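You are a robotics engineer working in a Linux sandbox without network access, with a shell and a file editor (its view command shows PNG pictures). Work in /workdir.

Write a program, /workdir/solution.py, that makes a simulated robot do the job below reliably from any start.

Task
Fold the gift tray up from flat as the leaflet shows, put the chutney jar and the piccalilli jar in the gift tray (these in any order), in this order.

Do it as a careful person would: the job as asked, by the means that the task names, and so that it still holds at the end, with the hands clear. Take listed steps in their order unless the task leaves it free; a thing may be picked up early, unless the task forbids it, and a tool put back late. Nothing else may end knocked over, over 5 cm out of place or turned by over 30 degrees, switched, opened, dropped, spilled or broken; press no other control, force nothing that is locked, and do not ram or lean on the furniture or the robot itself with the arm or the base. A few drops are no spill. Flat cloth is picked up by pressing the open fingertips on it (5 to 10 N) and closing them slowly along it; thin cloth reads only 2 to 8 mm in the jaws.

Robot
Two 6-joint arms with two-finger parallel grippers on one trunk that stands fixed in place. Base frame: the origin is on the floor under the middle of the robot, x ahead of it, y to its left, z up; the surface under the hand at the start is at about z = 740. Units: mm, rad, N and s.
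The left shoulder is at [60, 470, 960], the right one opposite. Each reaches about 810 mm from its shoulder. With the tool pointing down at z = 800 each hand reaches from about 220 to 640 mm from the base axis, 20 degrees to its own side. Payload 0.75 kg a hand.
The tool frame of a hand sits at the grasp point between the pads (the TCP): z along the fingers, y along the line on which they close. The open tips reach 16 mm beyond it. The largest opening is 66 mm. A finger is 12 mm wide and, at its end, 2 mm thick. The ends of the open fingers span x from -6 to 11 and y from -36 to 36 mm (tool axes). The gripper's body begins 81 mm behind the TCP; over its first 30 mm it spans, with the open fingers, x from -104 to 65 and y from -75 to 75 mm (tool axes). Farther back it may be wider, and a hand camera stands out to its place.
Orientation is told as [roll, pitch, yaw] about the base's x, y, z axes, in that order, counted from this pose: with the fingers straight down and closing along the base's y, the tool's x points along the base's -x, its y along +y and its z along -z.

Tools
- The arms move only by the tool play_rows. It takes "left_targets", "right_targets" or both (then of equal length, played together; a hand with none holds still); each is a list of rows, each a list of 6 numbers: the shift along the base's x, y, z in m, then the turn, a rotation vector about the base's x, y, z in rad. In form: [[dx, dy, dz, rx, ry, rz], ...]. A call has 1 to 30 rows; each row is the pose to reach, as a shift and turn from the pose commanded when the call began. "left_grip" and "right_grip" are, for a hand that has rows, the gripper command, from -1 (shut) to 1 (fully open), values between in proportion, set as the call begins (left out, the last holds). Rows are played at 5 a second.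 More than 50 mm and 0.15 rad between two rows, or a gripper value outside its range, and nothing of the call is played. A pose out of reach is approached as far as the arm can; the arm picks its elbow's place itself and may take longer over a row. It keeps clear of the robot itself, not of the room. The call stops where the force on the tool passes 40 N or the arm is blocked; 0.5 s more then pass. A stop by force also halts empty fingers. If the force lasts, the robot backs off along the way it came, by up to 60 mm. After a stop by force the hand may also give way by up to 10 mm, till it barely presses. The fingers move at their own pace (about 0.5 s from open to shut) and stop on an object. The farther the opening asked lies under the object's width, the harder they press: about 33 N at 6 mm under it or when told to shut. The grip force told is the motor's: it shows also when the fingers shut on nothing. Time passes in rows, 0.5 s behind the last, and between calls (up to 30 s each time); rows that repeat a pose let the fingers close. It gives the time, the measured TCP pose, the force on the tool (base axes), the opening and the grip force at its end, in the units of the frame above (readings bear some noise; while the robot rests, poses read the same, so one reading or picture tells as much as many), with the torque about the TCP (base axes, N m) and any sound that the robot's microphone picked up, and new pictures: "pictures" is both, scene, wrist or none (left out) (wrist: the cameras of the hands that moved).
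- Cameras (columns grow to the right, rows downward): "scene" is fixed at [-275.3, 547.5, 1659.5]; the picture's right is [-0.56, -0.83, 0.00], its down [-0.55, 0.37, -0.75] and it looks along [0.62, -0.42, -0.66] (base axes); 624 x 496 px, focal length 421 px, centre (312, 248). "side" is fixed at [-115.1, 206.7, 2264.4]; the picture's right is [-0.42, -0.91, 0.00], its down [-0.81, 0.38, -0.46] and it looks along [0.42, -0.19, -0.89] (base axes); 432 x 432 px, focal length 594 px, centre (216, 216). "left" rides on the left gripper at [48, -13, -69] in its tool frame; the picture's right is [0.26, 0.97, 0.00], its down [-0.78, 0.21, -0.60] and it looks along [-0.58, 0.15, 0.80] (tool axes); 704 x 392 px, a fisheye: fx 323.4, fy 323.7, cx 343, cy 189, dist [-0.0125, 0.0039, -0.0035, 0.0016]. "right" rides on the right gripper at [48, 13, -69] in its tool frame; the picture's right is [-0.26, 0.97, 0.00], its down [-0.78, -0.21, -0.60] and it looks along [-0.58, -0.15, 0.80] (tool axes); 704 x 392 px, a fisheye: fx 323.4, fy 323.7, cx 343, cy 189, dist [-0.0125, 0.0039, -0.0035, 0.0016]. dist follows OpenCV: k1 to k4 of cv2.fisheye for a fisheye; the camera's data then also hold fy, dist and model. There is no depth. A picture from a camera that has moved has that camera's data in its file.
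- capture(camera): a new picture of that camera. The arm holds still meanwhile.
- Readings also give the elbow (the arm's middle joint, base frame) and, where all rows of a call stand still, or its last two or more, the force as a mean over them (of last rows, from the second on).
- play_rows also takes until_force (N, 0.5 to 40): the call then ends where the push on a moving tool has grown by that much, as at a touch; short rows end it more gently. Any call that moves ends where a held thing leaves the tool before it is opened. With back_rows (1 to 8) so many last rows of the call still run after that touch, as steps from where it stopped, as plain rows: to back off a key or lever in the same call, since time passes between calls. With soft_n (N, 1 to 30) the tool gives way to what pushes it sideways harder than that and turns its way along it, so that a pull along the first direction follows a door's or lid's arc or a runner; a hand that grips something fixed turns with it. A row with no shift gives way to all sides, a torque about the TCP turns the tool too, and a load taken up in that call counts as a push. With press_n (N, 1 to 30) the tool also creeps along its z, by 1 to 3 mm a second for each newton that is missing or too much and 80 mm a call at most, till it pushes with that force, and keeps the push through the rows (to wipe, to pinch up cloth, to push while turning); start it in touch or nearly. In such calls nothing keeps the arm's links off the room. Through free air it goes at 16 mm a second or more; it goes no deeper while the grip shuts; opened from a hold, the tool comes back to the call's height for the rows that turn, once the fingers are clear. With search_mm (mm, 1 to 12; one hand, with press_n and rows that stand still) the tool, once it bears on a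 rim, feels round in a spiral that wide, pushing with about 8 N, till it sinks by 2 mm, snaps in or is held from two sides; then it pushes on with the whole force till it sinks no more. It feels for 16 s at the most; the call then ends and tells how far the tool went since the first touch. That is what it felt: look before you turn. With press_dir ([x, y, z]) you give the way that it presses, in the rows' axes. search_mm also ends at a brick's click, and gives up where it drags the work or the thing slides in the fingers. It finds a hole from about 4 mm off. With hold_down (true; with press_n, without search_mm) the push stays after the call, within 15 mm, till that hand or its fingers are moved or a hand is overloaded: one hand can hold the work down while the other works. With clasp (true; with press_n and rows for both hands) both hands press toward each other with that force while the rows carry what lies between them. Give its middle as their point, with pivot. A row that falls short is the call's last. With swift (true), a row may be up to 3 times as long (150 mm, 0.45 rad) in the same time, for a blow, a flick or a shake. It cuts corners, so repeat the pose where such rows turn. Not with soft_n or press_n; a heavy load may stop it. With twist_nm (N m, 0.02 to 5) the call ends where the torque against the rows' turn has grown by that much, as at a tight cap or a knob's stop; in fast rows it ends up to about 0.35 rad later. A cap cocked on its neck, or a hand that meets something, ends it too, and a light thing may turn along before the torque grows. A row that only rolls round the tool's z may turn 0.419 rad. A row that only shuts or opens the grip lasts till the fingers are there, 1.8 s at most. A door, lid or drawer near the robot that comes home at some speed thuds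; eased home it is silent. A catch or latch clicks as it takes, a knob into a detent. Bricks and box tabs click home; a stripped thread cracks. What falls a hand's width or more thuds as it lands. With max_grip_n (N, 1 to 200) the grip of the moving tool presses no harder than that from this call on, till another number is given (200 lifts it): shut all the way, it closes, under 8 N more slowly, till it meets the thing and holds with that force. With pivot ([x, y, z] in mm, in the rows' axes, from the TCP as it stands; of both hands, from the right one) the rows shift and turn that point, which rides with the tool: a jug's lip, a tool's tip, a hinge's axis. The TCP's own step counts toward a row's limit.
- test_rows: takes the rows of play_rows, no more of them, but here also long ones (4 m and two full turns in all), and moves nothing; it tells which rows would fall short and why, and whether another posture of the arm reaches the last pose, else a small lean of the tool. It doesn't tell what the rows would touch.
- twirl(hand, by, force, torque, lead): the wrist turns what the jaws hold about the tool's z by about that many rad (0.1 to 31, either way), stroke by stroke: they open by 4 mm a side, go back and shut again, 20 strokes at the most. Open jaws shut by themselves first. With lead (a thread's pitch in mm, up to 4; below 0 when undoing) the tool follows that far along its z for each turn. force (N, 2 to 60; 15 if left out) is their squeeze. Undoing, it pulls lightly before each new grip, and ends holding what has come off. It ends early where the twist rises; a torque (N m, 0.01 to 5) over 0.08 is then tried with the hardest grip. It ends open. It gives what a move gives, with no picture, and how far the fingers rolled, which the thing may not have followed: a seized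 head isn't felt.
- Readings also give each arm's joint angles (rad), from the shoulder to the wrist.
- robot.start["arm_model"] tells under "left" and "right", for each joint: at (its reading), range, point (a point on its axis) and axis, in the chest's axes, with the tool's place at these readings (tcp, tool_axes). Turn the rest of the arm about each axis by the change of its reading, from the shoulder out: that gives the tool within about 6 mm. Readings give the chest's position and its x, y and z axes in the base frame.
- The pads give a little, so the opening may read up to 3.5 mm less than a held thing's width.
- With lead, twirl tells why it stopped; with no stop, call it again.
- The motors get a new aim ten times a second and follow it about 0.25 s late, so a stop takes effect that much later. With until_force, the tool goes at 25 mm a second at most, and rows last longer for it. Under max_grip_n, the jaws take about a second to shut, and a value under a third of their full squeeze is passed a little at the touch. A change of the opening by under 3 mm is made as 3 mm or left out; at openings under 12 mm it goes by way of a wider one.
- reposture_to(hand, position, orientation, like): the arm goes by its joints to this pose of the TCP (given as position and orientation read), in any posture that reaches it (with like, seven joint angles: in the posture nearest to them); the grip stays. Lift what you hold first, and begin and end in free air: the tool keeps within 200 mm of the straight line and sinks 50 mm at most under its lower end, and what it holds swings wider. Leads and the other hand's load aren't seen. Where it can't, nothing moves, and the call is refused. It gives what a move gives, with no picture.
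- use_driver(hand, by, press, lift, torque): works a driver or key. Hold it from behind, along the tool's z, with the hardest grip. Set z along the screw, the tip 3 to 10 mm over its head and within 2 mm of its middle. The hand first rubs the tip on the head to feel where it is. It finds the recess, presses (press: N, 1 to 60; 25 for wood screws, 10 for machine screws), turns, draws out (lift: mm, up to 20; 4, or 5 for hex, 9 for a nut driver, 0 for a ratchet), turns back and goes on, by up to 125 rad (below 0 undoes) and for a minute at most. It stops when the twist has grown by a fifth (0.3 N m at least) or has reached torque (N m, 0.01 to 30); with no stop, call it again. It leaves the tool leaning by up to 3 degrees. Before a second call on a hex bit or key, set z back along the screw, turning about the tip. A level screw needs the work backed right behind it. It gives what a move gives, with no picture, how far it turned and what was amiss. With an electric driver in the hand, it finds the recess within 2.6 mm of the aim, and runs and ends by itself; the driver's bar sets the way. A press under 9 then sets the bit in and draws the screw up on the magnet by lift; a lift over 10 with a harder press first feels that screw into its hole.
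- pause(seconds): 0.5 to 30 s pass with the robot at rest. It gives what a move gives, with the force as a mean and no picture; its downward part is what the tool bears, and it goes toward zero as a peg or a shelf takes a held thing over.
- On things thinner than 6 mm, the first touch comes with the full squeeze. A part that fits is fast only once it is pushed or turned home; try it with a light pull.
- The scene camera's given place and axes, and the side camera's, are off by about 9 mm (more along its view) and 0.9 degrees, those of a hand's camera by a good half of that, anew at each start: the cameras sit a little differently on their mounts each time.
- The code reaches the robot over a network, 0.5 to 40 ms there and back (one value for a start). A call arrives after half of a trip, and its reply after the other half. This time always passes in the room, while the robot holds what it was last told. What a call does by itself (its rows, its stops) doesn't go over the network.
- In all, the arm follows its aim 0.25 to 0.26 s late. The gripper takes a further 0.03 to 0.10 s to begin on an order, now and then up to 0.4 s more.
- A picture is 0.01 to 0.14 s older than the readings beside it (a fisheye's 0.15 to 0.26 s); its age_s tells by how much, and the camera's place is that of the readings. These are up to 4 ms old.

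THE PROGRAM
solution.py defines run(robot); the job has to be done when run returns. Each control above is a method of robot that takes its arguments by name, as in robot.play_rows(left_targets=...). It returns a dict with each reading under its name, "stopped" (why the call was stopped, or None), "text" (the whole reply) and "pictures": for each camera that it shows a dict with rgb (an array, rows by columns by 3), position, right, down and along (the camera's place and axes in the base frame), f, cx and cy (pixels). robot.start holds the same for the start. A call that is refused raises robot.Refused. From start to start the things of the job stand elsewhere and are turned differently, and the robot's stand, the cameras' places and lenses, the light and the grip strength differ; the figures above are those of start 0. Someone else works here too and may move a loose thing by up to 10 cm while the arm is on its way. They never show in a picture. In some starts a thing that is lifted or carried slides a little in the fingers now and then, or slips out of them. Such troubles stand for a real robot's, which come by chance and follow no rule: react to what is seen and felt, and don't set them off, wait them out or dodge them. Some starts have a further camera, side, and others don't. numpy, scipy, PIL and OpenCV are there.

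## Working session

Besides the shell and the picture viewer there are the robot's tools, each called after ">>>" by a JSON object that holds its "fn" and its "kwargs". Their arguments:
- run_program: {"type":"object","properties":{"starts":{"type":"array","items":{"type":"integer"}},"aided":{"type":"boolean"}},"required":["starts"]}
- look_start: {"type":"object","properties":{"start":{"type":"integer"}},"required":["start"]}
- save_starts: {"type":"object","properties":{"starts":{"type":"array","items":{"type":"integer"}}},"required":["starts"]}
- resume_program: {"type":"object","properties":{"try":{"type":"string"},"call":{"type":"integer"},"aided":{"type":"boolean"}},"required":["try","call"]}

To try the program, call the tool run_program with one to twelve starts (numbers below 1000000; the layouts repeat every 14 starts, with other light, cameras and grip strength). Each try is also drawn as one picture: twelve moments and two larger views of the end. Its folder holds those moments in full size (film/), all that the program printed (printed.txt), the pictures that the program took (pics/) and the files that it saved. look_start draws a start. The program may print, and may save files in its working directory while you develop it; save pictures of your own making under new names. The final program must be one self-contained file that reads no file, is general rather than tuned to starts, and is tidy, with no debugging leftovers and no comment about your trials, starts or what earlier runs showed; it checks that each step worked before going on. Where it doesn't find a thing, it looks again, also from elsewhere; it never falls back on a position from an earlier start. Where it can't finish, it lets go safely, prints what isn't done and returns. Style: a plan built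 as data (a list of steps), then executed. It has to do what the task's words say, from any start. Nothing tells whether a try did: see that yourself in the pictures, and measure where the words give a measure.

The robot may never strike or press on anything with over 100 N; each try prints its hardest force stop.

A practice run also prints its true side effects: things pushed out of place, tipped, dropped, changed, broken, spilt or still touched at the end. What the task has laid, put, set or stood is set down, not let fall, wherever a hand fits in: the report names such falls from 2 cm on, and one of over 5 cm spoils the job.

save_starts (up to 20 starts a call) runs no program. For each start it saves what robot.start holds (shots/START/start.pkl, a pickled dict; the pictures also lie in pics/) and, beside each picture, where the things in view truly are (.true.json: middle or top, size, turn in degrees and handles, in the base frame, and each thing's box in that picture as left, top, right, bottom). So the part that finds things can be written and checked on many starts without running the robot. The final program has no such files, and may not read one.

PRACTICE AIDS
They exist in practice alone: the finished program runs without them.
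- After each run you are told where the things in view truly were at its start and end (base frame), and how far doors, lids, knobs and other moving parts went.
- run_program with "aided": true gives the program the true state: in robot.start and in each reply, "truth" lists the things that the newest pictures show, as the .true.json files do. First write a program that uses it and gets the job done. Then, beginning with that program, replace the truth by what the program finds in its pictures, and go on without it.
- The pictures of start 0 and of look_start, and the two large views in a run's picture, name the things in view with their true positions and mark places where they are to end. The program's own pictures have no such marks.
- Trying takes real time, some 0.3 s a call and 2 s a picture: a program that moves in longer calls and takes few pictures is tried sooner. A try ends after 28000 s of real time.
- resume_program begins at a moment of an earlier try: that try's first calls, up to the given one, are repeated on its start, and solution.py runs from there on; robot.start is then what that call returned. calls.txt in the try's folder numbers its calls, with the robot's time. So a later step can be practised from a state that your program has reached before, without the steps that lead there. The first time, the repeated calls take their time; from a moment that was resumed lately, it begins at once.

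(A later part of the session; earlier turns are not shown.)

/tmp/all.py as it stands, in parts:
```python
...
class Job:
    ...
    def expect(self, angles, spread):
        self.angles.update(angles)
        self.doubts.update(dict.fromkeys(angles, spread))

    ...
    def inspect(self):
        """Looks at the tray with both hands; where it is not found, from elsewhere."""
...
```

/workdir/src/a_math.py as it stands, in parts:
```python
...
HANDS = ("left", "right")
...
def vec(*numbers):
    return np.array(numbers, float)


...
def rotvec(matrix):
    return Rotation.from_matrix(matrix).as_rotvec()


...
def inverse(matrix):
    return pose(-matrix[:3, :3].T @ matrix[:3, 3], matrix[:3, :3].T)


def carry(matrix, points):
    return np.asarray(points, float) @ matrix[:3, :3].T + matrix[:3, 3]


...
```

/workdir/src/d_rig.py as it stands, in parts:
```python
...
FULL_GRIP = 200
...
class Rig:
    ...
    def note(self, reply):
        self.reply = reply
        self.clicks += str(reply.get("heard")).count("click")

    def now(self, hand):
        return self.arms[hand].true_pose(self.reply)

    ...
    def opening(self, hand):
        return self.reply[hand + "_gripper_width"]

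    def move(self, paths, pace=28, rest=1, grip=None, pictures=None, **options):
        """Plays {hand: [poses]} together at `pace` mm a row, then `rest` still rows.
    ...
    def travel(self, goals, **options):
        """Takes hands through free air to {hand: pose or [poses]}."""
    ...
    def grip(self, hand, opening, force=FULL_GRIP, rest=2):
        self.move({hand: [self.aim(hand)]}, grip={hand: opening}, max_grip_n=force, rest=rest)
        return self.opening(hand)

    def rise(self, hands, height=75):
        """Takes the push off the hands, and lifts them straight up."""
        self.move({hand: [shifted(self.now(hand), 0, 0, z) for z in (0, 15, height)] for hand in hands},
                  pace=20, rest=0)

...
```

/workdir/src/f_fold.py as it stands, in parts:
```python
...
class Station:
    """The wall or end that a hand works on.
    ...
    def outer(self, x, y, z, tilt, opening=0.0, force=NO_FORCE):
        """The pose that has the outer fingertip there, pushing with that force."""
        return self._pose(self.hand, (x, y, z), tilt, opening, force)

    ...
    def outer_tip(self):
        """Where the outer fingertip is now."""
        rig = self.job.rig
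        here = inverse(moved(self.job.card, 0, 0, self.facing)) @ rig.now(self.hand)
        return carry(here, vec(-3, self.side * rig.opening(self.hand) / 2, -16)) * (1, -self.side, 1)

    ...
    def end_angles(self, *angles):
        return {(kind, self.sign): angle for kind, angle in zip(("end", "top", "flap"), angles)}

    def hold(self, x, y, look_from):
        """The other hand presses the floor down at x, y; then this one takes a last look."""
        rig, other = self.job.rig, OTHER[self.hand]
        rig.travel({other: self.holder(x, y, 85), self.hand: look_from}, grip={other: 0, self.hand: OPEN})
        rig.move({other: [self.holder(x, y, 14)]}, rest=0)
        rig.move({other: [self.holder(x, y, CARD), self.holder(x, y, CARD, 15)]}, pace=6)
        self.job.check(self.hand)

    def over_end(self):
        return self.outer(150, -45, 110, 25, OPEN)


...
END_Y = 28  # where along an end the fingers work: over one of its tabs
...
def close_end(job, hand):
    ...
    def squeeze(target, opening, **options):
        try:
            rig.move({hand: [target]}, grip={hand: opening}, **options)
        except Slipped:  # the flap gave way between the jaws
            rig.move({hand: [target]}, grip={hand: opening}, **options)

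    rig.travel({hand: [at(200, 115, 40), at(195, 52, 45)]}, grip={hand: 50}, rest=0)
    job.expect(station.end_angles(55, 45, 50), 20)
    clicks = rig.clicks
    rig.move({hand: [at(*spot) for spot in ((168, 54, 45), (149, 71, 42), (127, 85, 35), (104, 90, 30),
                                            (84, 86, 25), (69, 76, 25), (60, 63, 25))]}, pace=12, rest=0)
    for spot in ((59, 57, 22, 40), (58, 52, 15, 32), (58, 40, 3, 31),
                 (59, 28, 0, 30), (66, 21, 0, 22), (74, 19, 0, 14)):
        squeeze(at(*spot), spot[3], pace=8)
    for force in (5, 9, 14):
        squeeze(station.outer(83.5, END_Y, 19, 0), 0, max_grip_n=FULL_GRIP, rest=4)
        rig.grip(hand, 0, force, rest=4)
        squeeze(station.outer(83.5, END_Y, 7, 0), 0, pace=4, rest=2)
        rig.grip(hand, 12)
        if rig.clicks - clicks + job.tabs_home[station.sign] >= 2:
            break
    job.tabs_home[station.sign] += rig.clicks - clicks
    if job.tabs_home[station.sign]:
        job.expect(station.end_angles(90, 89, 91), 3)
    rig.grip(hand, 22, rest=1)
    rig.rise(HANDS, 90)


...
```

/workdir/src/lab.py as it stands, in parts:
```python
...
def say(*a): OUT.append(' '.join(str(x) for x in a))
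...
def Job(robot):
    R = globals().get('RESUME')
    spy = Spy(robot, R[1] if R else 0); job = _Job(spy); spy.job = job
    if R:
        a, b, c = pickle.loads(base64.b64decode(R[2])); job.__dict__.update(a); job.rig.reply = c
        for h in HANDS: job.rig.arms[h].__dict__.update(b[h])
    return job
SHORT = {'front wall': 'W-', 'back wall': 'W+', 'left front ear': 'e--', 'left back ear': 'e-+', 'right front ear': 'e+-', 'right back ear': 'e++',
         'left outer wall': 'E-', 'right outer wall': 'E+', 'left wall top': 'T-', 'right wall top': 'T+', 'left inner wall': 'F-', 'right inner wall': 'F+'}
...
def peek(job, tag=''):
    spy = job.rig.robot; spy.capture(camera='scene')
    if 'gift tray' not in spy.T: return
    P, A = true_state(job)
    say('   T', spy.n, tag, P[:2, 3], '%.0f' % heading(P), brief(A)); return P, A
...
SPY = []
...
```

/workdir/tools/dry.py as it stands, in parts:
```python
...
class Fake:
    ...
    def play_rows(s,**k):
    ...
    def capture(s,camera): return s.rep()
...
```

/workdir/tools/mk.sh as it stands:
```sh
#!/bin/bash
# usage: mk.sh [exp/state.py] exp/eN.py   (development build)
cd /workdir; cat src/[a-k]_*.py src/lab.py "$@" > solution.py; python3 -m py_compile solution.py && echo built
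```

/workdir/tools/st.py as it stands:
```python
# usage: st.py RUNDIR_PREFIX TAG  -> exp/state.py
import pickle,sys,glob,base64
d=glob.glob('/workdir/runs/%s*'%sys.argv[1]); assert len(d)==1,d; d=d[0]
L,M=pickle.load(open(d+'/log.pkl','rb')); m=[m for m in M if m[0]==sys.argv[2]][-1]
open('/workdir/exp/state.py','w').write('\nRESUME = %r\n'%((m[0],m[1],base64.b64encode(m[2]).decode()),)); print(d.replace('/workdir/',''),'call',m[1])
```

```bash
cd /workdir; python3 tools/st.py 038_start111 18; cat > exp/k1.py <<'E'

def look_in(job):
    rig = job.rig
    rig.reply = rig.robot.start
    job.shift = 25.0

def run_exp(robot):
    job = Job(robot); SPY[:] = [job.rig.robot]; rig = job.rig; hand = 'right'
    station = Station(job, hand, 'end')
    job.expect(station.end_angles(90, 85, 95), 8); job.shift = 25.
    job.inspect(); peek(job, 'start')
    station.hold(-28, -25, station.over_end())
    def P(tag):
        r = peek(job, tag); T = rig.robot.T
        say('      ', tag, 'w %.1f' % rig.opening(hand), 'tip', station.outer_tip(), 'F', np.array(rig.reply[hand + '_contact_force']),
            ' '.join('%s %.1f' % (SHORT[n], T[n]['now']) for n in SHORT if n in T), 'z', T['gift tray']['centre'])
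    rig.travel({hand: [station.outer(95, END_Y, z, 0, 22) for z in (90, 60)]}, grip={hand: 22})
    rig.move({hand: [station.outer(94, END_Y, 19, 0, 22)]}, pace=10); P('down')
    for force in (5, 9, 14, 25):
        rig.move({hand: [station.outer(83.5, END_Y, 19, 0)]}, grip={hand: 0}, max_grip_n=FULL_GRIP, rest=4); P('shut')
        rig.grip(hand, 0, force, rest=4); P('eased %d' % force)
        rig.move({hand: [station.outer(83.5, END_Y, 7, 0)]}, pace=4, rest=2); P('pushed')
        rig.grip(hand, 12); P('opened')
        if rig.clicks: break
    rig.grip(hand, 22, rest=1); rig.rise(HANDS, 90); P('end'); job.inspect()
_run = run_exp
E
tools/mk.sh exp/state.py exp/k1.py; sed -n 186,189p runs/037_start111/calls.txt;  sed -n 210,216p runs/037_start111/calls.txt
```

```text
runs/038_start111 call 180
built
186 486.8 s play_rows
187 487.9 s play_rows
188 490.1 s play_rows
189 490.1 s capture
210 523.0 s play_rows
211 525.1 s play_rows
212 528.1 s play_rows
213 531.9 s play_rows
214 533.0 s play_rows
215 535.2 s play_rows
216 535.2 s capture
```

>>> {"fn": "resume_program", "kwargs": {"try": "037_start111", "call": 212, "aided": true}}

```text
start 111: the program ran to its end; ended at 553 s after 21 calls; force stops 1, the hardest at 40 N; side effects: none; picture: runs/039_start111/film.png
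truly, at the start (base frame, mm): gift tray middle [499.0, 17.0, 741.0], turned -71.0 degrees; chutney jar middle [514.0, 251.0, 762.0], turned -79.0 degrees; gift tray inside top [503.0, 18.0, 742.0], turned -71.0 degrees; piccalilli jar middle [313.0, -286.0, 762.0], turned -16.0 degrees; gift tray right front ear middle [458.0, -111.0, 741.0], turned to -0.0 degrees (shut 90.0, open 0.0); gift tray front wall middle [421.0, -9.0, 741.0], turned to -0.0 degrees (shut 90.0, open 0.0); gift tray right wall top middle [544.0, -116.0, 741.0], turned to -0.0 degrees (shut 90.0, open 0.0); gift tray right outer wall middle [535.0, -89.0, 741.0], turned to 0.0 degrees (shut 90.0, open 0.0); gift tray right inner wall middle [553.0, -142.0, 741.0], turned to -0.0 degrees (shut 90.0, open 0.0); gift tray right back ear middle [610.0, -59.0, 741.0], turned to -0.0 degrees (shut 90.0, open 0.0); gift tray left front ear middle [388.0, 94.0, 741.0], turned to -0.0 degrees (shut 90.0, open 0.0); gift tray back wall middle [577.0, 43.0, 741.0], turned to -0.0 degrees (shut 90.0, open 0.0); gift tray left outer wall middle [463.0, 123.0, 741.0], turned to 0.0 degrees (shut 90.0, open 0.0); gift tray left wall top middle [454.0, 150.0, 741.0], turned to -0.0 degrees (shut 90.0, open 0.0); gift tray left inner wall middle [445.0, 176.0, 741.0], turned to -0.0 degrees (shut 90.0, open 0.0); gift tray left back ear middle [541.0, 145.0, 741.0], turned to 0.0 degrees (shut 90.0, open 0.0)
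truly, at the end (base frame, mm): gift tray middle [372.0, -4.0, 741.0], turned 87.0 degrees; chutney jar middle [506.0, 423.0, 762.0], turned -78.0 degrees; gift tray inside top [368.0, -4.0, 742.0], turned 87.0 degrees; piccalilli jar middle [313.0, -286.0, 762.0], turned -16.0 degrees; gift tray right inner wall middle [381.0, 151.0, 784.0], turned to 18.6 degrees (shut 90.0, open 0.0); gift tray left wall top middle [367.0, -87.0, 793.0], turned to 89.0 degrees (shut 90.0, open 0.0); gift tray right wall top middle [380.0, 131.0, 765.0], turned to 1.1 degrees (shut 90.0, open 0.0); gift tray left outer wall middle [367.0, -90.0, 767.0], turned to 89.5 degrees (shut 90.0, open 0.0); gift tray left inner wall middle [367.0, -85.0, 768.0], turned to 91.4 degrees (shut 90.0, open 0.0); gift tray left front ear middle [399.0, -89.0, 766.0], turned to 89.5 degrees (shut 90.0, open 0.0); gift tray left back ear middle [335.0, -85.0, 766.0], turned to 89.5 degrees (shut 90.0, open 0.0); gift tray right outer wall middle [379.0, 105.0, 752.0], turned to 25.7 degrees (shut 90.0, open 0.0); gift tray right back ear middle [344.0, 79.0, 766.0], turned to 96.6 degrees (shut 90.0, open 0.0); gift tray right front ear middle [409.0, 76.0, 766.0], turned to 93.1 degrees (shut 90.0, open 0.0); gift tray front wall middle [428.0, -7.0, 767.0], turned to 89.8 degrees (shut 90.0, open 0.0); gift tray back wall middle [315.0, 0.0, 767.0], turned to 87.9 degrees (shut 90.0, open 0.0)
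truly, parts that move: gift tray right front ear turns from 90 (shut) to 0 (open) degrees: -0 at the start, -32.9 to 157.2 on the way, 93.1 at the end; gift tray front wall turns from 90 (shut) to 0 (open) degrees: -0 at the start, -0 to 151 on the way, 89.8 at the end; gift tray right wall top turns from 90 (shut) to 0 (open) degrees: -0 at the start, -0 to 8.3 on the way, 1.1 at the end; gift tray right outer wall turns from 90 (shut) to 0 (open) degrees: 0 at the start, -0.2 to 60.4 on the way, 25.7 at the end; gift tray right inner wall turns from 90 (shut) to 0 (open) degrees: -0 at the start, -0.6 to 44.5 on the way, 18.6 at the end; gift tray right back ear turns from 90 (shut) to 0 (open) degrees: -0 at the start, -22.1 to 162.7 on the way, 96.6 at the end; gift tray left front ear turns from 90 (shut) to 0 (open) degrees: -0 at the start, -32.9 to 156.8 on the way, 89.5 at the end; gift tray back wall turns from 90 (shut) to 0 (open) degrees: -0 at the start, -0 to 146.8 on the way, 87.9 at the end
L201 lr ok 223 0.88 (373 -4 -94) err [ 1.5  0.1 -0.1] e--=97 e-+=93 e+-=90(+6) e++=90(+5)
```

```bash
cd /workdir; cat runs/039_start111/out.txt; sed -n 168,200p runs/038_start111/out.txt | head -0; grep -n "##\|L1[6-9]\|L2" runs/038_start111/out.txt | sed -n 12,50p
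```

```text
   L181 lr ok 225 0.86 (374 -5 -94) err [ 1.3 -0.2  0.3] e--=97 e-+=93 e+-=90(+6) e++=90(+5) E-=26 E+=90 F-=19 F+=97(-8) T+=82(-10) W-=88 W+=90
   T 182 start [373.6  -5.4] -94 e--=97 e-+=93 e+-=90 e++=90 E-=26 E+=90 F-=19 F+=97 T+=82 W-=88 W+=90
   L186 r ok 115 0.95 (374 -5 -94) err [1.1 0.3 0.5] 
   T 189 down [373.6  -4.4] -94 e--=97 e-+=93 e+-=90 e++=90 E-=26 E+=90 F-=19 F+=97 T+=82 W-=88 W+=90
       down w 22.3 tip [95.9 27.9 18.4] F [0.7 0.9 2.6] W- 89.8 W+ 87.9 e-- 89.5 e-+ 89.5 e+- 93.2 e++ 96.6 E- 89.5 E+ 26.0 T- 82.2 T+ 1.2 F- 97.0 F+ 18.7 z [373.0, -4.0, 741.0]
   T 191 shut [373.6  -5.4] -94 e--=97 e-+=93 e+-=90 e++=90 E-=26 E+=90 F-=19 F+=98 T+=83 W-=88 W+=90
       shut w 5.2 tip [86.1 27.1 18. ] F [3.1 4.  6.4] W- 89.8 W+ 87.9 e-- 89.5 e-+ 89.5 e+- 93.2 e++ 96.6 E- 89.8 E+ 25.9 T- 82.7 T+ 1.1 F- 97.8 F+ 18.6 z [373.0, -5.0, 741.0]
   T 193 eased 5 [373.6  -5.4] -94 e--=97 e-+=93 e+-=90 e++=90 E-=26 E+=90 F-=19 F+=96 T+=85 W-=88 W+=90
       eased 5 w 6.1 tip [86.7 27.1 17.8] F [2.8 3.4 5.5] W- 89.8 W+ 87.9 e-- 89.5 e-+ 89.5 e+- 93.2 e++ 96.6 E- 89.6 E+ 25.9 T- 85.0 T+ 1.1 F- 95.5 F+ 18.6 z [373.0, -5.0, 741.0]
   heard 194 click, click
   T 195 pushed [373.6  -5.4] -94 e--=97 e-+=93 e+-=90 e++=90 E-=26 E+=90 F-=19 F+=91 T+=89 W-=88 W+=90
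       pushed w 6.1 tip [86.8 27.9 10.5] F [-1.8 -2.3  8.6] W- 89.8 W+ 87.9 e-- 89.5 e-+ 89.5 e+- 93.2 e++ 96.6 E- 89.5 E+ 25.9 T- 89.1 T+ 1.1 F- 91.4 F+ 18.6 z [373.0, -5.0, 741.0]
   T 197 opened [373.6  -5.4] -94 e--=97 e-+=93 e+-=90 e++=90 E-=26 E+=90 F-=19 F+=91 T+=89 W-=88 W+=90
       opened w 12.2 tip [91.1 27.4  6.1] F [0.3 0.9 1.8] W- 89.8 W+ 87.9 e-- 89.5 e-+ 89.5 e+- 93.2 e++ 96.6 E- 89.5 E+ 25.9 T- 89.1 T+ 1.1 F- 91.4 F+ 18.6 z [373.0, -5.0, 741.0]
   T 200 end [372.6  -4.4] -94 e--=97 e-+=93 e+-=90 e++=90 E-=26 E+=90 F-=19 F+=91 T+=89 W-=88 W+=90
       end w 22.0 tip [97.6 26.1 89.6] F [ 0.3  0.7 -3.7] W- 89.8 W+ 87.9 e-- 89.5 e-+ 89.5 e+- 93.1 e++ 96.6 E- 89.5 E+ 25.7 T- 89.0 T+ 1.1 F- 91.4 F+ 18.6 z [372.0, -4.0, 741.0]
   L201 lr ok 223 0.88 (373 -4 -94) err [ 1.5  0.1 -0.1] e--=97 e-+=93 e+-=90(+6) e++=90(+5) E-=26 E+=90 F-=19 F+=91 T+=89(-24) W-=88 W+=90
46:## 9 call 77 t=199
50:## 10 call 89 t=245
53:## 11 call 96 t=266
60:## 12 call 109 t=296
64:## 13 call 116 t=312
68:## 14 call 132 t=363
72:## 15 call 148 t=413
75:   L160 lr ok 218 0.91 (384 -6 -92) err [0.5 0.1 0.3] e--=96(-3) e-+=93 e+-=96 e++=93 F-=15 F+=14 W-=91 W+=91
76:## 16 call 160 t=436
78:   L164 r ok 120 0.87 (384 -7 -92) err [1.4 0.1 0.5] 
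79:   L170 lr ok 220 0.92 (384 -6 -92) err [1.  0.1 0.3] e--=96(-3) e-+=93 e+-=96 e++=93 E+=26 F-=15 F+=16 W-=91 W+=91
80:## 17 call 170 t=458
82:   L174 l ok 99 0.88 (384 -7 -92) err [ 1.  -0.7  0.2] 
83:   L180 lr ok 218 0.95 (382 -9 -92) err [1.3 0.6 0.3] e--=96 e-+=93 e+-=96 e++=93 E-=26 E+=26 F-=17 F+=16 W-=91 W+=91
84:## 18 call 180 t=481
86:   L184 r ok 121 0.98 (382 -10 -92) err [1.  0.6 0.4] 
88:   L199 lr ok 220 0.91 (382 -8 -92) err [ 1.8 -0.1  0.6] e--=96 e-+=93 e+-=90(+6) e++=90(+5) E-=26 E+=90 F-=17 F+=91 T+=89 W-=91(-3) W+=90
89:## 19 call 199 t=514
91:   L203 l ok 107 0.94 (382 -9 -92) err [ 0.6 -0.4  0.5] 
94:   L218 lr ok 197 0.82 (383 -10 -92) err [ 1.3 -0.5 -0.1] e--=90(+5) e-+=90(+5) e+-=90(+5) e++=90(+5) E-=90 E+=90 F-=92 F+=91 T-=88 T+=89 W-=90(-4) W+=90
95:## 20 call 218 t=548
98:   L226 r ok 102 0.78 (383 -10 -92) err [ 2.2 -0.4  0.3] 
100:   L235 lr ok 202 0.82 (383 -10 -92) err [ 1.  -0.6  0. ] e--=90(+5) e-+=90(+5) e+-=90(+6) e++=90(+5) E-=90 E+=90 F-=92 F+=91 T-=88 T+=89(-3) W-=90(-4) W+=90
101:## 21 call 235 t=584
104:   L243 l ok 144 0.91 (383 -10 -92) err [ 0.7 -0.6 -0.2] 
106:   L252 lr ok 203 0.82 (383 -10 -92) err [ 1.4 -0.2 -0.1] e--=90(+5) e-+=90(+5) e+-=90(+6) e++=90(+5) E-=90 E+=90 F-=92 F+=91 T-=88 T+=89(-4) W-=90(-3) W+=90
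```

```bash
cd /workdir; cat > exp/k2.py <<'E'

def run_exp(robot):
    job = Job(robot); SPY[:] = [job.rig.robot]; rig = job.rig; hand = 'right'
    rig.reply = robot.start
    say({k: v for k, v in robot.start.items() if k not in ('pictures', 'truth', 'arm_model', 'text')})
    job.card, _ = peek(job, 'start')
    station = Station(job, hand, 'end')
    def P(tag):
        r = peek(job, tag); T = rig.robot.T
        say('      ', tag, 'w %.1f' % rig.opening(hand), 'tip', station.outer_tip(), 'F', np.array(rig.reply[hand + '_contact_force']),
            ' '.join('%s %.1f' % (SHORT[n], T[n]['now']) for n in SHORT if n in T), 'z', T['gift tray']['centre'])
    P('now')
    say('left tip', carry(inverse(job.card) @ rig.now('left'), vec(-3, 0, -16)))
    say('rot', np.degrees(rotvec(rig.now(hand)[:3, :3] @ station.outer(83.5, END_Y, 7, 0)[:3, :3].T)))
    rig.robot.capture(camera='left'); rig.robot.capture(camera='right')
    for k in range(3):
        rig.note(rig.robot.play_rows(right_targets=[[0, 0, -.002, 0, 0, 0]] * 3)); P('deeper')
_run = run_exp
E
tools/mk.sh exp/state.py exp/k2.py
```

```text
built
```

>>> {"fn": "resume_program", "kwargs": {"try": "037_start111", "call": 227, "aided": true}}

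```text
start 111: the program ran to its end; ended at 557 s after 10 calls; force stops 0; side effects: gifttray is still touched; gifttray left side is still touched; gifttray left inner is still touched; picture: runs/040_start111/film.png
truly, at the start (base frame, mm): gift tray middle [499.0, 17.0, 741.0], turned -71.0 degrees; chutney jar middle [514.0, 251.0, 762.0], turned -79.0 degrees; gift tray inside top [503.0, 18.0, 742.0], turned -71.0 degrees; piccalilli jar middle [313.0, -286.0, 762.0], turned -16.0 degrees; gift tray right front ear middle [458.0, -111.0, 741.0], turned to -0.0 degrees (shut 90.0, open 0.0); gift tray front wall middle [421.0, -9.0, 741.0], turned to -0.0 degrees (shut 90.0, open 0.0); gift tray right wall top middle [544.0, -116.0, 741.0], turned to -0.0 degrees (shut 90.0, open 0.0); gift tray right outer wall middle [535.0, -89.0, 741.0], turned to 0.0 degrees (shut 90.0, open 0.0); gift tray right inner wall middle [553.0, -142.0, 741.0], turned to -0.0 degrees (shut 90.0, open 0.0); gift tray right back ear middle [610.0, -59.0, 741.0], turned to -0.0 degrees (shut 90.0, open 0.0); gift tray left front ear middle [388.0, 94.0, 741.0], turned to -0.0 degrees (shut 90.0, open 0.0); gift tray back wall middle [577.0, 43.0, 741.0], turned to -0.0 degrees (shut 90.0, open 0.0); gift tray left outer wall middle [463.0, 123.0, 741.0], turned to 0.0 degrees (shut 90.0, open 0.0); gift tray left wall top middle [454.0, 150.0, 741.0], turned to -0.0 degrees (shut 90.0, open 0.0); gift tray left inner wall middle [445.0, 176.0, 741.0], turned to -0.0 degrees (shut 90.0, open 0.0); gift tray left back ear middle [541.0, 145.0, 741.0], turned to 0.0 degrees (shut 90.0, open 0.0)
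truly, at the end (base frame, mm): gift tray middle [373.0, -4.0, 741.0], turned 87.0 degrees; chutney jar middle [506.0, 423.0, 762.0], turned -78.0 degrees; gift tray inside top [369.0, -4.0, 742.0], turned 87.0 degrees; piccalilli jar middle [313.0, -286.0, 762.0], turned -16.0 degrees; gift tray left front ear middle [400.0, -89.0, 766.0], turned to 89.5 degrees (shut 90.0, open 0.0); gift tray left outer wall middle [368.0, -90.0, 767.0], turned to 89.5 degrees (shut 90.0, open 0.0); gift tray left inner wall middle [368.0, -85.0, 768.0], turned to 92.4 degrees (shut 90.0, open 0.0); gift tray back wall middle [316.0, -1.0, 767.0], turned to 87.9 degrees (shut 90.0, open 0.0); gift tray left wall top middle [368.0, -88.0, 793.0], turned to 88.1 degrees (shut 90.0, open 0.0); gift tray right back ear middle [345.0, 78.0, 766.0], turned to 96.6 degrees (shut 90.0, open 0.0); gift tray right front ear middle [409.0, 76.0, 766.0], turned to 93.2 degrees (shut 90.0, open 0.0); gift tray right outer wall middle [379.0, 105.0, 752.0], turned to 26.0 degrees (shut 90.0, open 0.0); gift tray front wall middle [429.0, -7.0, 767.0], turned to 89.8 degrees (shut 90.0, open 0.0); gift tray right wall top middle [380.0, 131.0, 765.0], turned to 1.2 degrees (shut 90.0, open 0.0); gift tray right inner wall middle [381.0, 150.0, 784.0], turned to 18.7 degrees (shut 90.0, open 0.0); leaflet middle [828.0, -42.0, 873.0], turned -104.0 degrees
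truly, parts that move: gift tray right front ear turns from 90 (shut) to 0 (open) degrees: -0 at the start, -0 to 93.2 on the way, 93.2 at the end; gift tray front wall turns from 90 (shut) to 0 (open) degrees: -0 at the start, -0 to 89.8 on the way, 89.8 at the end; gift tray right wall top turns from 90 (shut) to 0 (open) degrees: -0 at the start, -0 to 1.2 on the way, 1.2 at the end; gift tray right outer wall turns from 90 (shut) to 0 (open) degrees: 0 at the start, 0 to 26 on the way, 26 at the end; gift tray right inner wall turns from 90 (shut) to 0 (open) degrees: -0 at the start, -0 to 18.7 on the way, 18.7 at the end; gift tray right back ear turns from 90 (shut) to 0 (open) degrees: -0 at the start, -0 to 96.6 on the way, 96.6 at the end; gift tray left front ear turns from 90 (shut) to 0 (open) degrees: -0 at the start, -0 to 89.5 on the way, 89.5 at the end; gift tray back wall turns from 90 (shut) to 0 (open) degrees: -0 at the start, -0 to 87.9 on the way, 87.9 at the end
deeper w 6.1 tip [87.9 31.1  3.1] F [-0.7  0.2  7.8] W- 89.8 W+ 87.9 e-- 89.5 e-+ 89.5 e+-
```

```bash
cd /workdir; cat runs/040_start111/out.txt
```

```text
{'stopped': None, 'time': 552.8, 'left_position': [348.7, 34.2, 756.1], 'left_orientation': [-0.269, -0.012, -0.124], 'left_contact_force': [-0.2, -2.7, 20.1], 'left_mean force': [0.02, -3.19, 19.89], 'left_ft_torque': [-0.3, 0.01, 0.17], 'left_gripper_width': 0.0, 'left_grasp_force': 25.5, 'left_joint angles': [0.918, 0.756, 0.0, 1.496, 0.279, 0.709, 0.595], 'left_elbow': [211.2, 272.2, 1138.2], 'right_position': [401.2, -87.0, 763.8], 'right_orientation': [-0.005, -0.045, -0.084], 'right_contact_force': [-0.2, -0.4, 8.7], 'right_mean force': [-0.44, 0.58, 9.29], 'right_ft_torque': [-0.14, 0.13, -0.03], 'right_gripper_width': 6.1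, 'right_grasp_force': 6.5, 'right_joint angles': [0.859, 0.799, 0.0, 1.346, -0.047, 0.976, 0.967], 'right_elbow': [227.9, -276.1, 1126.1], "right joints allow a turn about the tool's z of": [2.094, -4.014], 'chest position': [-0.4, -0.0, 960.0], 'chest axes': [[1.0, 0.0, 0.0003], [0.0, 1.0, 0.0001], [-0.0003, -0.0001, 1.0]], 'stops so far': '1, the hardest at 40 N'}
   T 181 start [373.6  -4.4] -94 e--=97 e-+=93 e+-=90 E-=26 E+=90 F-=19 F+=94 T+=87 W-=88 W+=90
   T 182 now [373.6  -4.4] -94 e--=97 e-+=93 e+-=90 E-=26 E+=90 F-=19 F+=94 T+=87 W-=88 W+=90
       now w 6.1 tip [87.9 31.2  9.4] F [-0.2 -0.4  8.7] W- 89.8 W+ 87.9 e-+ 89.5 e+- 93.2 e++ 96.6 E- 89.5 E+ 26.0 T- 86.6 T+ 1.2 F- 93.9 F+ 18.7 z [373.0, -4.0, 741.0]
left tip [-28.  -29.3   3.8]
rot [ 0.3 -0.5  0.7]
   T 186 deeper [373.6  -4.4] -94 e--=97 e-+=93 e+-=90 e++=90 E-=26 E+=90 F-=19 F+=93 T+=87 W-=88 W+=90
       deeper w 6.1 tip [87.7 31.5  7.5] F [-0.6  2.2  7.8] W- 89.8 W+ 87.9 e-- 89.5 e-+ 89.5 e+- 93.2 e++ 96.6 E- 89.5 E+ 26.0 T- 87.4 T+ 1.2 F- 93.1 F+ 18.7 z [373.0, -4.0, 741.0]
   heard 187 click, click
   T 188 deeper [373.6  -4.4] -94 e--=97 e-+=93 e+-=90 e++=90 E-=26 E+=90 F-=19 F+=92 T+=88 W-=88 W+=90
       deeper w 6.1 tip [87.6 31.3  4.9] F [-1.5  0.   9.5] W- 89.8 W+ 87.9 e-- 89.5 e-+ 89.5 e+- 93.2 e++ 96.6 E- 89.5 E+ 26.0 T- 88.1 T+ 1.2 F- 92.5 F+ 18.7 z [373.0, -4.0, 741.0]
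   T 190 deeper [373.6  -4.4] -94 e--=97 e-+=93 e+-=90 e++=90 E-=26 E+=90 F-=19 F+=92 T+=88 W-=88 W+=90
       deeper w 6.1 tip [87.9 31.1  3.1] F [-0.7  0.2  7.8] W- 89.8 W+ 87.9 e-- 89.5 e-+ 89.5 e+- 93.2 e++ 96.6 E- 89.5 E+ 26.0 T- 88.1 T+ 1.2 F- 92.4 F+ 18.7 z [373.0, -4.0, 741.0]
```

```bash
cd /workdir; cat > exp/k3.py <<'E'

def run_exp(robot):
    job = Job(robot); SPY[:] = [job.rig.robot]; rig = job.rig; hand = 'right'
    rig.reply = robot.start
    job.card, _ = peek(job, 'start')
    station = Station(job, hand, 'end')
    def P(tag):
        rig.robot.capture(camera='scene'); T = rig.robot.T
        say('      ', tag, 'w %.1f' % rig.opening(hand), 'tip', station.outer_tip(), 'F', np.array(rig.reply[hand + '_contact_force']),
            ' '.join('%s %.1f' % (SHORT[n], T[n]['now']) for n in SHORT if n in T and SHORT[n] in ('E-', 'T-', 'F-')))
    z = [7]
    def go(to, rest, pace=4, **k):
        n = int(np.ceil(abs(to - z[0]) / pace)); d = (to - z[0]) / 1000; z[0] = to
        if 'w' in k: k['right_grip'] = 2 * k.pop('w') / 66 - 1
        rig.note(rig.robot.play_rows(right_targets=[[0, 0, d * (i + 1) / n, 0, 0, 0] for i in range(n)] + [[0, 0, d, 0, 0, 0]] * rest, **k))
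        if rig.reply['stopped']: say(rig.reply['stopped'])
    P('now')
    for force in (9, 14):
        go(z[0], 3, w=12, max_grip_n=200); P('opened')
        go(25, 4, 28, w=0, max_grip_n=200); P('old: rose and shut')
        go(z[0], 5, w=0, max_grip_n=force); P('eased %d' % force)
        go(7, 2); P('pushed')
    for force in (5, 9):
        if rig.clicks: break
        go(z[0], 3, w=12, max_grip_n=200); P('opened')
        go(36, 2, 28); P('rose')
        go(z[0], 5, w=0); P('shut')
        go(z[0], 5, w=0, max_grip_n=force); P('eased %d' % force)
        for to in (24, 18, 12, 6, 3): go(to, 1); P('pushed')
_run = run_exp
E
tools/mk.sh exp/state.py exp/k3.py
```

```text
built
```

>>> {"fn": "resume_program", "kwargs": {"try": "037_start111", "call": 227, "aided": true}}

```text
start 111: the program ran to its end; ended at 591 s after 54 calls; force stops 0; side effects: gifttray is still touched; gifttray left side is still touched; gifttray left inner is still touched; picture: runs/041_start111/film.png
truly, at the start (base frame, mm): gift tray middle [499.0, 17.0, 741.0], turned -71.0 degrees; chutney jar middle [514.0, 251.0, 762.0], turned -79.0 degrees; gift tray inside top [503.0, 18.0, 742.0], turned -71.0 degrees; piccalilli jar middle [313.0, -286.0, 762.0], turned -16.0 degrees; gift tray right front ear middle [458.0, -111.0, 741.0], turned to -0.0 degrees (shut 90.0, open 0.0); gift tray front wall middle [421.0, -9.0, 741.0], turned to -0.0 degrees (shut 90.0, open 0.0); gift tray right wall top middle [544.0, -116.0, 741.0], turned to -0.0 degrees (shut 90.0, open 0.0); gift tray right outer wall middle [535.0, -89.0, 741.0], turned to 0.0 degrees (shut 90.0, open 0.0); gift tray right inner wall middle [553.0, -142.0, 741.0], turned to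 -0.0 degrees (shut 90.0, open 0.0); gift tray right back ear middle [610.0, -59.0, 741.0], turned to -0.0 degrees (shut 90.0, open 0.0); gift tray left front ear middle [388.0, 94.0, 741.0], turned to -0.0 degrees (shut 90.0, open 0.0); gift tray back wall middle [577.0, 43.0, 741.0], turned to -0.0 degrees (shut 90.0, open 0.0); gift tray left outer wall middle [463.0, 123.0, 741.0], turned to 0.0 degrees (shut 90.0, open 0.0); gift tray left wall top middle [454.0, 150.0, 741.0], turned to -0.0 degrees (shut 90.0, open 0.0); gift tray left inner wall middle [445.0, 176.0, 741.0], turned to -0.0 degrees (shut 90.0, open 0.0); gift tray left back ear middle [541.0, 145.0, 741.0], turned to 0.0 degrees (shut 90.0, open 0.0)
truly, at the end (base frame, mm): gift tray middle [372.0, -6.0, 741.0], turned 85.0 degrees; chutney jar middle [506.0, 423.0, 762.0], turned -78.0 degrees; gift tray inside top [368.0, -6.0, 742.0], turned 85.0 degrees; piccalilli jar middle [313.0, -286.0, 762.0], turned -16.0 degrees; gift tray left front ear middle [397.0, -92.0, 766.0], turned to 89.8 degrees (shut 90.0, open 0.0); gift tray left outer wall middle [365.0, -91.0, 767.0], turned to 90.4 degrees (shut 90.0, open 0.0); gift tray left inner wall middle [365.0, -87.0, 767.0], turned to 91.5 degrees (shut 90.0, open 0.0); gift tray right back ear middle [346.0, 77.0, 766.0], turned to 96.4 degrees (shut 90.0, open 0.0); gift tray left wall top middle [365.0, -89.0, 793.0], turned to 89.0 degrees (shut 90.0, open 0.0); gift tray back wall middle [315.0, -1.0, 767.0], turned to 87.8 degrees (shut 90.0, open 0.0); gift tray right front ear middle [411.0, 73.0, 766.0], turned to 93.0 degrees (shut 90.0, open 0.0); gift tray right outer wall middle [381.0, 103.0, 752.0], turned to 25.3 degrees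 (shut 90.0, open 0.0); gift tray front wall middle [428.0, -11.0, 767.0], turned to 88.2 degrees (shut 90.0, open 0.0); gift tray right wall top middle [383.0, 129.0, 764.0], turned to 1.0 degrees (shut 90.0, open 0.0); gift tray right inner wall middle [384.0, 149.0, 783.0], turned to 18.5 degrees (shut 90.0, open 0.0); leaflet middle [828.0, -42.0, 873.0], turned -104.0 degrees
truly, parts that move: gift tray right front ear turns from 90 (shut) to 0 (open) degrees: -0 at the start, -0 to 93.2 on the way, 93 at the end; gift tray front wall turns from 90 (shut) to 0 (open) degrees: -0 at the start, -0 to 89.8 on the way, 88.2 at the end; gift tray right wall top turns from 90 (shut) to 0 (open) degrees: -0 at the start, -0 to 1.2 on the way, 1 at the end; gift tray right outer wall turns from 90 (shut) to 0 (open) degrees: 0 at the start, 0 to 26 on the way, 25.3 at the end; gift tray right inner wall turns from 90 (shut) to 0 (open) degrees: -0 at the start, -0 to 18.7 on the way, 18.5 at the end; gift tray right back ear turns from 90 (shut) to 0 (open) degrees: -0 at the start, -0 to 96.6 on the way, 96.4 at the end; gift tray left front ear turns from 90 (shut) to 0 (open) degrees: -0 at the start, -0 to 90 on the way, 89.8 at the end; gift tray back wall turns from 90 (shut) to 0 (open) degrees: -0 at the start, -0 to 87.9 on the way, 87.8 at the end
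pushed w 6.1 tip [90.6 29.9  6. ] F [-4.6 -3.8 11.9] E- 90.4 T- 89.0 F- 91.5
```

```bash
cd /workdir; cat runs/041_start111/out.txt
```

```text
   T 181 start [373.6  -4.4] -94 e--=97 e-+=93 e++=90 E-=26 E+=90 F-=19 F+=94 T+=87 W-=88 W+=90
       now w 6.1 tip [87.9 31.2  9.4] F [-0.2 -0.4  8.7] E- 89.5 T- 86.6 F- 93.9
       opened w 12.2 tip [93.6 30.3  3. ] F [0.9 1.7 2.5] E- 89.5 T- 86.2 F- 94.2
       old: rose and shut w 5.2 tip [91.2 23.8  3.7] F [ 3.2  7.1 -4. ] E- 90.0 T- 85.7 F- 94.9
       eased 9 w 6.1 tip [92.  23.   3.5] F [ 5.8 10.  -2.2] E- 89.6 T- 85.5 F- 95.0
       pushed w 6.1 tip [91.4 24.4  3.1] F [-8.4 -6.6  7.1] E- 90.0 T- 85.4 F- 95.1
       opened w 11.9 tip [93.8 26.9  2.3] F [-3.2 -2.   5.8] E- 89.5 T- 86.8 F- 92.4
       old: rose and shut w 5.5 tip [92.6 22.8  3.4] F [  0.1   1.4 -10.3] E- 90.2 T- 85.6 F- 95.0
       eased 14 w 6.1 tip [93.1 22.8  3.7] F [-0.7  3.1 -9.6] E- 90.0 T- 84.7 F- 95.8
       pushed w 5.8 tip [90.8 27.   2.4] F [-1.6 -1.4  6.5] E- 90.1 T- 84.3 F- 96.3
       opened w 11.9 tip [93.6 27.7  2.2] F [-3.5 -2.4  4. ] E- 89.5 T- 83.6 F- 95.6
       rose w 12.2 tip [97.2 23.1 14.1] F [ 2.   4.5 -6.2] E- 89.6 T- 82.4 F- 98.1
       shut w 5.5 tip [92.3 22.3 14.9] F [ 1.8  4.6 -3.4] E- 90.1 T- 81.7 F- 98.8
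       eased 5 w 6.4 tip [93.  22.2 15.1] F [ 1.1  4.1 -2.2] E- 89.6 T- 81.1 F- 99.4
       pushed w 6.4 tip [92.  24.2 14.7] F [-3.3 -2.1 -1.3] E- 89.6 T- 80.8 F- 99.7
       pushed w 6.4 tip [91.4 24.8 14.6] F [-4.7 -4.6  7.7] E- 90.5 T- 80.6 F- 99.8
       pushed w 6.7 tip [91.2 27.5 10.6] F [-4.7 -2.7  6.5] E- 90.3 T- 83.4 F- 97.1
       pushed w 6.7 tip [91.6 29.8  5.1] F [-1.7 -0.8  7.1] E- 90.0 T- 85.3 F- 95.2
       pushed w 6.4 tip [91.7 30.4  2.9] F [-3.1 -2.4  9.1] E- 89.8 T- 86.3 F- 94.2
   heard 217 click, click
       opened w 12.5 tip [93.9 30.8  1.9] F [-2.9 -1.3  7.1] E- 89.4 T- 89.6 F- 89.6
       rose w 12.8 tip [98.1 23.7 12.4] F [ 0.6  3.  -5.3] E- 89.5 T- 89.6 F- 90.9
       shut w 5.5 tip [92.8 22.5 13.1] F [ 0.   1.6 -3.6] E- 90.0 T- 89.1 F- 91.5
       eased 9 w 6.1 tip [93.1 22.6 13.3] F [ 4.7  6.9 -2.3] E- 89.6 T- 89.0 F- 91.5
       pushed w 6.1 tip [91.6 25.3 12.6] F [1.2 3.1 0.3] E- 90.0 T- 89.0 F- 91.5
       pushed w 6.1 tip [91.  26.  12.5] F [-2.4  0.1  8.8] E- 90.4 T- 89.0 F- 91.5
       pushed w 6.1 tip [90.7 26.8 12.2] F [-5.3 -4.4 12.9] E- 90.5 T- 89.0 F- 91.5
       pushed w 6.1 tip [90.5 28.8  8.7] F [-3.8 -2.8 12.4] E- 90.4 T- 89.0 F- 91.5
       pushed w 6.1 tip [90.6 29.9  6. ] F [-4.6 -3.8 11.9] E- 90.4 T- 89.0 F- 91.5
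```

```bash
cd /workdir; cat tools/sub.py; python3 - <<'E'
p='/workdir/src/f_fold.py'; s=open(p).read()
old=s[s.index("    for force in (5, 9, 14):\n"):s.index("    job.tabs_home[station.sign] += rig.clicks - clicks")]
new='''    low, high, bottom = (station.outer(83.5, END_Y, z, 0) for z in (19, 34, 3))
    for top in (low, high, high):  # the flap follows the sliding fingers only little by little
        if top is high:
            squeeze(top, 16)
        squeeze(top, 0, max_grip_n=FULL_GRIP, rest=4)
        squeeze(top, 0, max_grip_n=5, rest=4)
        squeeze(bottom, 0, pace=4, rest=2)
        squeeze(bottom, 16, max_grip_n=FULL_GRIP, rest=2)
        if rig.clicks - clicks + job.tabs_home[station.sign] >= 2:
            break
'''
open(p,'w').write(s.replace(old,new))
E
cat > exp/k4.py <<'E'
STOP = 20
_mv = Rig.move
def _watch(self, paths, *a, **kw):
    job = self.robot.job
    if kw.get('pace') == 4 and self.opening(list(paths)[0]) < 8:
        hand = list(paths)[0]; job.__dict__['k'] = job.__dict__.get('k', 0) + 1
        peek(job, 'before')
        if job.k % 2: say('   (stroke left out)'); return
        st = Station(job, hand, 'end'); z0 = st.outer_tip(); _mv(self, paths, *a, **kw)
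        say('   stroke', z0, st.outer_tip(), 'F', self.reply[hand + '_contact_force']); peek(job, 'after'); return
    return _mv(self, paths, *a, **kw)
Rig.move = _watch
E
python3 tools/st.py 038_start111 18; tools/mk.sh exp/state.py exp/k4.py
```

```text
def sub(f,a,b):
    f='/workdir/src/'+f; s=open(f).read(); assert s.count(a)==1,(f,a,s.count(a)); open(f,'w').write(s.replace(a,b))
def between(f,a,b,new):
    f='/workdir/src/'+f; s=open(f).read(); i=s.index(a); j=s.index(b,i) if b else len(s); open(f,'w').write(s[:i]+new+s[j:])
runs/038_start111 call 180
built
```

>>> {"fn": "resume_program", "kwargs": {"try": "038_start111", "call": 180, "aided": true}}

```text
start 111: the program ran to its end; ended at 559 s after 52 calls; force stops 0; side effects: none; picture: runs/042_start111/film.png
truly, at the start (base frame, mm): gift tray middle [499.0, 17.0, 741.0], turned -71.0 degrees; chutney jar middle [514.0, 251.0, 762.0], turned -79.0 degrees; gift tray inside top [503.0, 18.0, 742.0], turned -71.0 degrees; piccalilli jar middle [313.0, -286.0, 762.0], turned -16.0 degrees; gift tray right front ear middle [458.0, -111.0, 741.0], turned to -0.0 degrees (shut 90.0, open 0.0); gift tray front wall middle [421.0, -9.0, 741.0], turned to -0.0 degrees (shut 90.0, open 0.0); gift tray right wall top middle [544.0, -116.0, 741.0], turned to -0.0 degrees (shut 90.0, open 0.0); gift tray right outer wall middle [535.0, -89.0, 741.0], turned to 0.0 degrees (shut 90.0, open 0.0); gift tray right inner wall middle [553.0, -142.0, 741.0], turned to -0.0 degrees (shut 90.0, open 0.0); gift tray right back ear middle [610.0, -59.0, 741.0], turned to -0.0 degrees (shut 90.0, open 0.0); gift tray left front ear middle [388.0, 94.0, 741.0], turned to -0.0 degrees (shut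 90.0, open 0.0); gift tray back wall middle [577.0, 43.0, 741.0], turned to -0.0 degrees (shut 90.0, open 0.0); gift tray left outer wall middle [463.0, 123.0, 741.0], turned to 0.0 degrees (shut 90.0, open 0.0); gift tray left wall top middle [454.0, 150.0, 741.0], turned to -0.0 degrees (shut 90.0, open 0.0); gift tray left inner wall middle [445.0, 176.0, 741.0], turned to -0.0 degrees (shut 90.0, open 0.0); gift tray left back ear middle [541.0, 145.0, 741.0], turned to 0.0 degrees (shut 90.0, open 0.0)
truly, at the end (base frame, mm): gift tray middle [381.0, -9.0, 741.0], turned 89.0 degrees; chutney jar middle [504.0, 424.0, 762.0], turned -78.0 degrees; gift tray inside top [377.0, -9.0, 742.0], turned 89.0 degrees; piccalilli jar middle [313.0, -286.0, 762.0], turned -16.0 degrees; gift tray left wall top middle [379.0, -93.0, 793.0], turned to 89.8 degrees (shut 90.0, open 0.0); gift tray right wall top middle [383.0, 74.0, 793.0], turned to 89.9 degrees (shut 90.0, open 0.0); gift tray left outer wall middle [379.0, -95.0, 767.0], turned to 89.5 degrees (shut 90.0, open 0.0); gift tray left inner wall middle [379.0, -91.0, 767.0], turned to 90.2 degrees (shut 90.0, open 0.0); gift tray left back ear middle [348.0, -92.0, 765.0], turned to 89.5 degrees (shut 90.0, open 0.0); gift tray left front ear middle [410.0, -94.0, 765.0], turned to 89.5 degrees (shut 90.0, open 0.0); gift tray right outer wall middle [383.0, 77.0, 767.0], turned to 89.5 degrees (shut 90.0, open 0.0); gift tray right inner wall middle [382.0, 72.0, 767.0], turned to 90.6 degrees (shut 90.0, open 0.0); gift tray right back ear middle [351.0, 75.0, 765.0], turned to 89.5 degrees (shut 90.0, open 0.0); gift tray right front ear middle [414.0, 74.0, 765.0], turned to 89.5 degrees (shut 90.0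, open 0.0); gift tray back wall middle [325.0, -8.0, 767.0], turned to 90.5 degrees (shut 90.0, open 0.0); gift tray front wall middle [437.0, -10.0, 767.0], turned to 90.4 degrees (shut 90.0, open 0.0)
truly, parts that move: gift tray right front ear turns from 90 (shut) to 0 (open) degrees: -0 at the start, -32.5 to 157.2 on the way, 89.5 at the end; gift tray front wall turns from 90 (shut) to 0 (open) degrees: -0 at the start, -0.1 to 150.9 on the way, 90.4 at the end; gift tray right wall top turns from 90 (shut) to 0 (open) degrees: -0 at the start, -0 to 103.2 on the way, 89.9 at the end; gift tray right outer wall turns from 90 (shut) to 0 (open) degrees: 0 at the start, -0.2 to 90.6 on the way, 89.5 at the end; gift tray right inner wall turns from 90 (shut) to 0 (open) degrees: -0 at the start, -0.1 to 109 on the way, 90.6 at the end; gift tray right back ear turns from 90 (shut) to 0 (open) degrees: -0 at the start, -32.8 to 161.7 on the way, 89.5 at the end; gift tray left front ear turns from 90 (shut) to 0 (open) degrees: -0 at the start, -32.5 to 157.4 on the way, 89.5 at the end; gift tray back wall turns from 90 (shut) to 0 (open) degrees: -0 at the start, -0 to 151 on the way, 90.5 at the end
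P: Not done: put the left jar in the tray; put the right jar in the tray
```

```bash
cd /workdir; cat runs/042_start111/out.txt
```

```text
## 18 call 180 t=481
P: roll over and lock the end on the right
   L184 r ok 126 0.98 (383 -10 -92) err [1.5 0.1 0.5] 
   T 195 before [382.6  -7.6] -92 e--=96 e-+=93 e+-=90 e++=90 E-=26 E+=90 F-=17 F+=104 T+=76 W-=91 W+=91
   (stroke left out)
   T 200 before [381.6  -8.6] -92 e--=96 e-+=93 e+-=90 e++=90 E-=26 E+=90 F-=17 F+=96 T+=84 W-=91 W+=90
   heard 201 click, click
   stroke [85.3 25.6 27.6] [85.  29.   3.4] F [-0.8, 0.1, 7.5]
   T 202 after [381.6  -7.6] -92 e--=96 e-+=93 e+-=90 e++=90 E-=26 E+=90 F-=17 F+=90 T+=90 W-=91 W+=90
   L206 lr ok 221 0.91 (382 -8 -92) err [ 1.5 -0.4  0.2] e--=96 e-+=93 e+-=90(+6) e++=90(+5) E-=26 E+=90 F-=16 F+=90 T+=90(-3) W-=91(-4) W+=90
## 19 call 206 t=519
P: roll over and lock the end on the left
   L210 l ok 103 0.94 (382 -9 -92) err [ 1.3 -0.6  0.1] 
   T 221 before [381.5  -9.6] -93 e--=90 e-+=90 e+-=90 e++=90 E-=90 E+=90 F-=109 F+=90 T-=71 T+=90 W-=90 W+=90
   (stroke left out)
   T 226 before [381.5  -9.6] -92 e--=90 e-+=90 e+-=90 e++=90 E-=90 E+=90 F-=108 F+=90 T-=73 T+=90 W-=90 W+=90
   heard 227 click, click
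   stroke [85.2 26.6 30.2] [85.  29.3  6.5] F [-0.8, -0.5, 8.0]
   T 228 after [381.5  -9.6] -92 e--=90 e-+=90 e+-=90 e++=90 E-=90 E+=90 F-=91 F+=90 T-=90 T+=90 W-=90 W+=90
   L232 lr ok 198 0.82 (382 -10 -92) err [ 1.2 -0.7 -0. ] e--=90(+5) e-+=90(+5) e+-=90(+6) e++=90(+5) E-=90 E+=90 F-=91 F+=90 T-=90 T+=90(-3) W-=90(-4) W+=90
P: Not done: put the left jar in the tray; put the right jar in the tray
```

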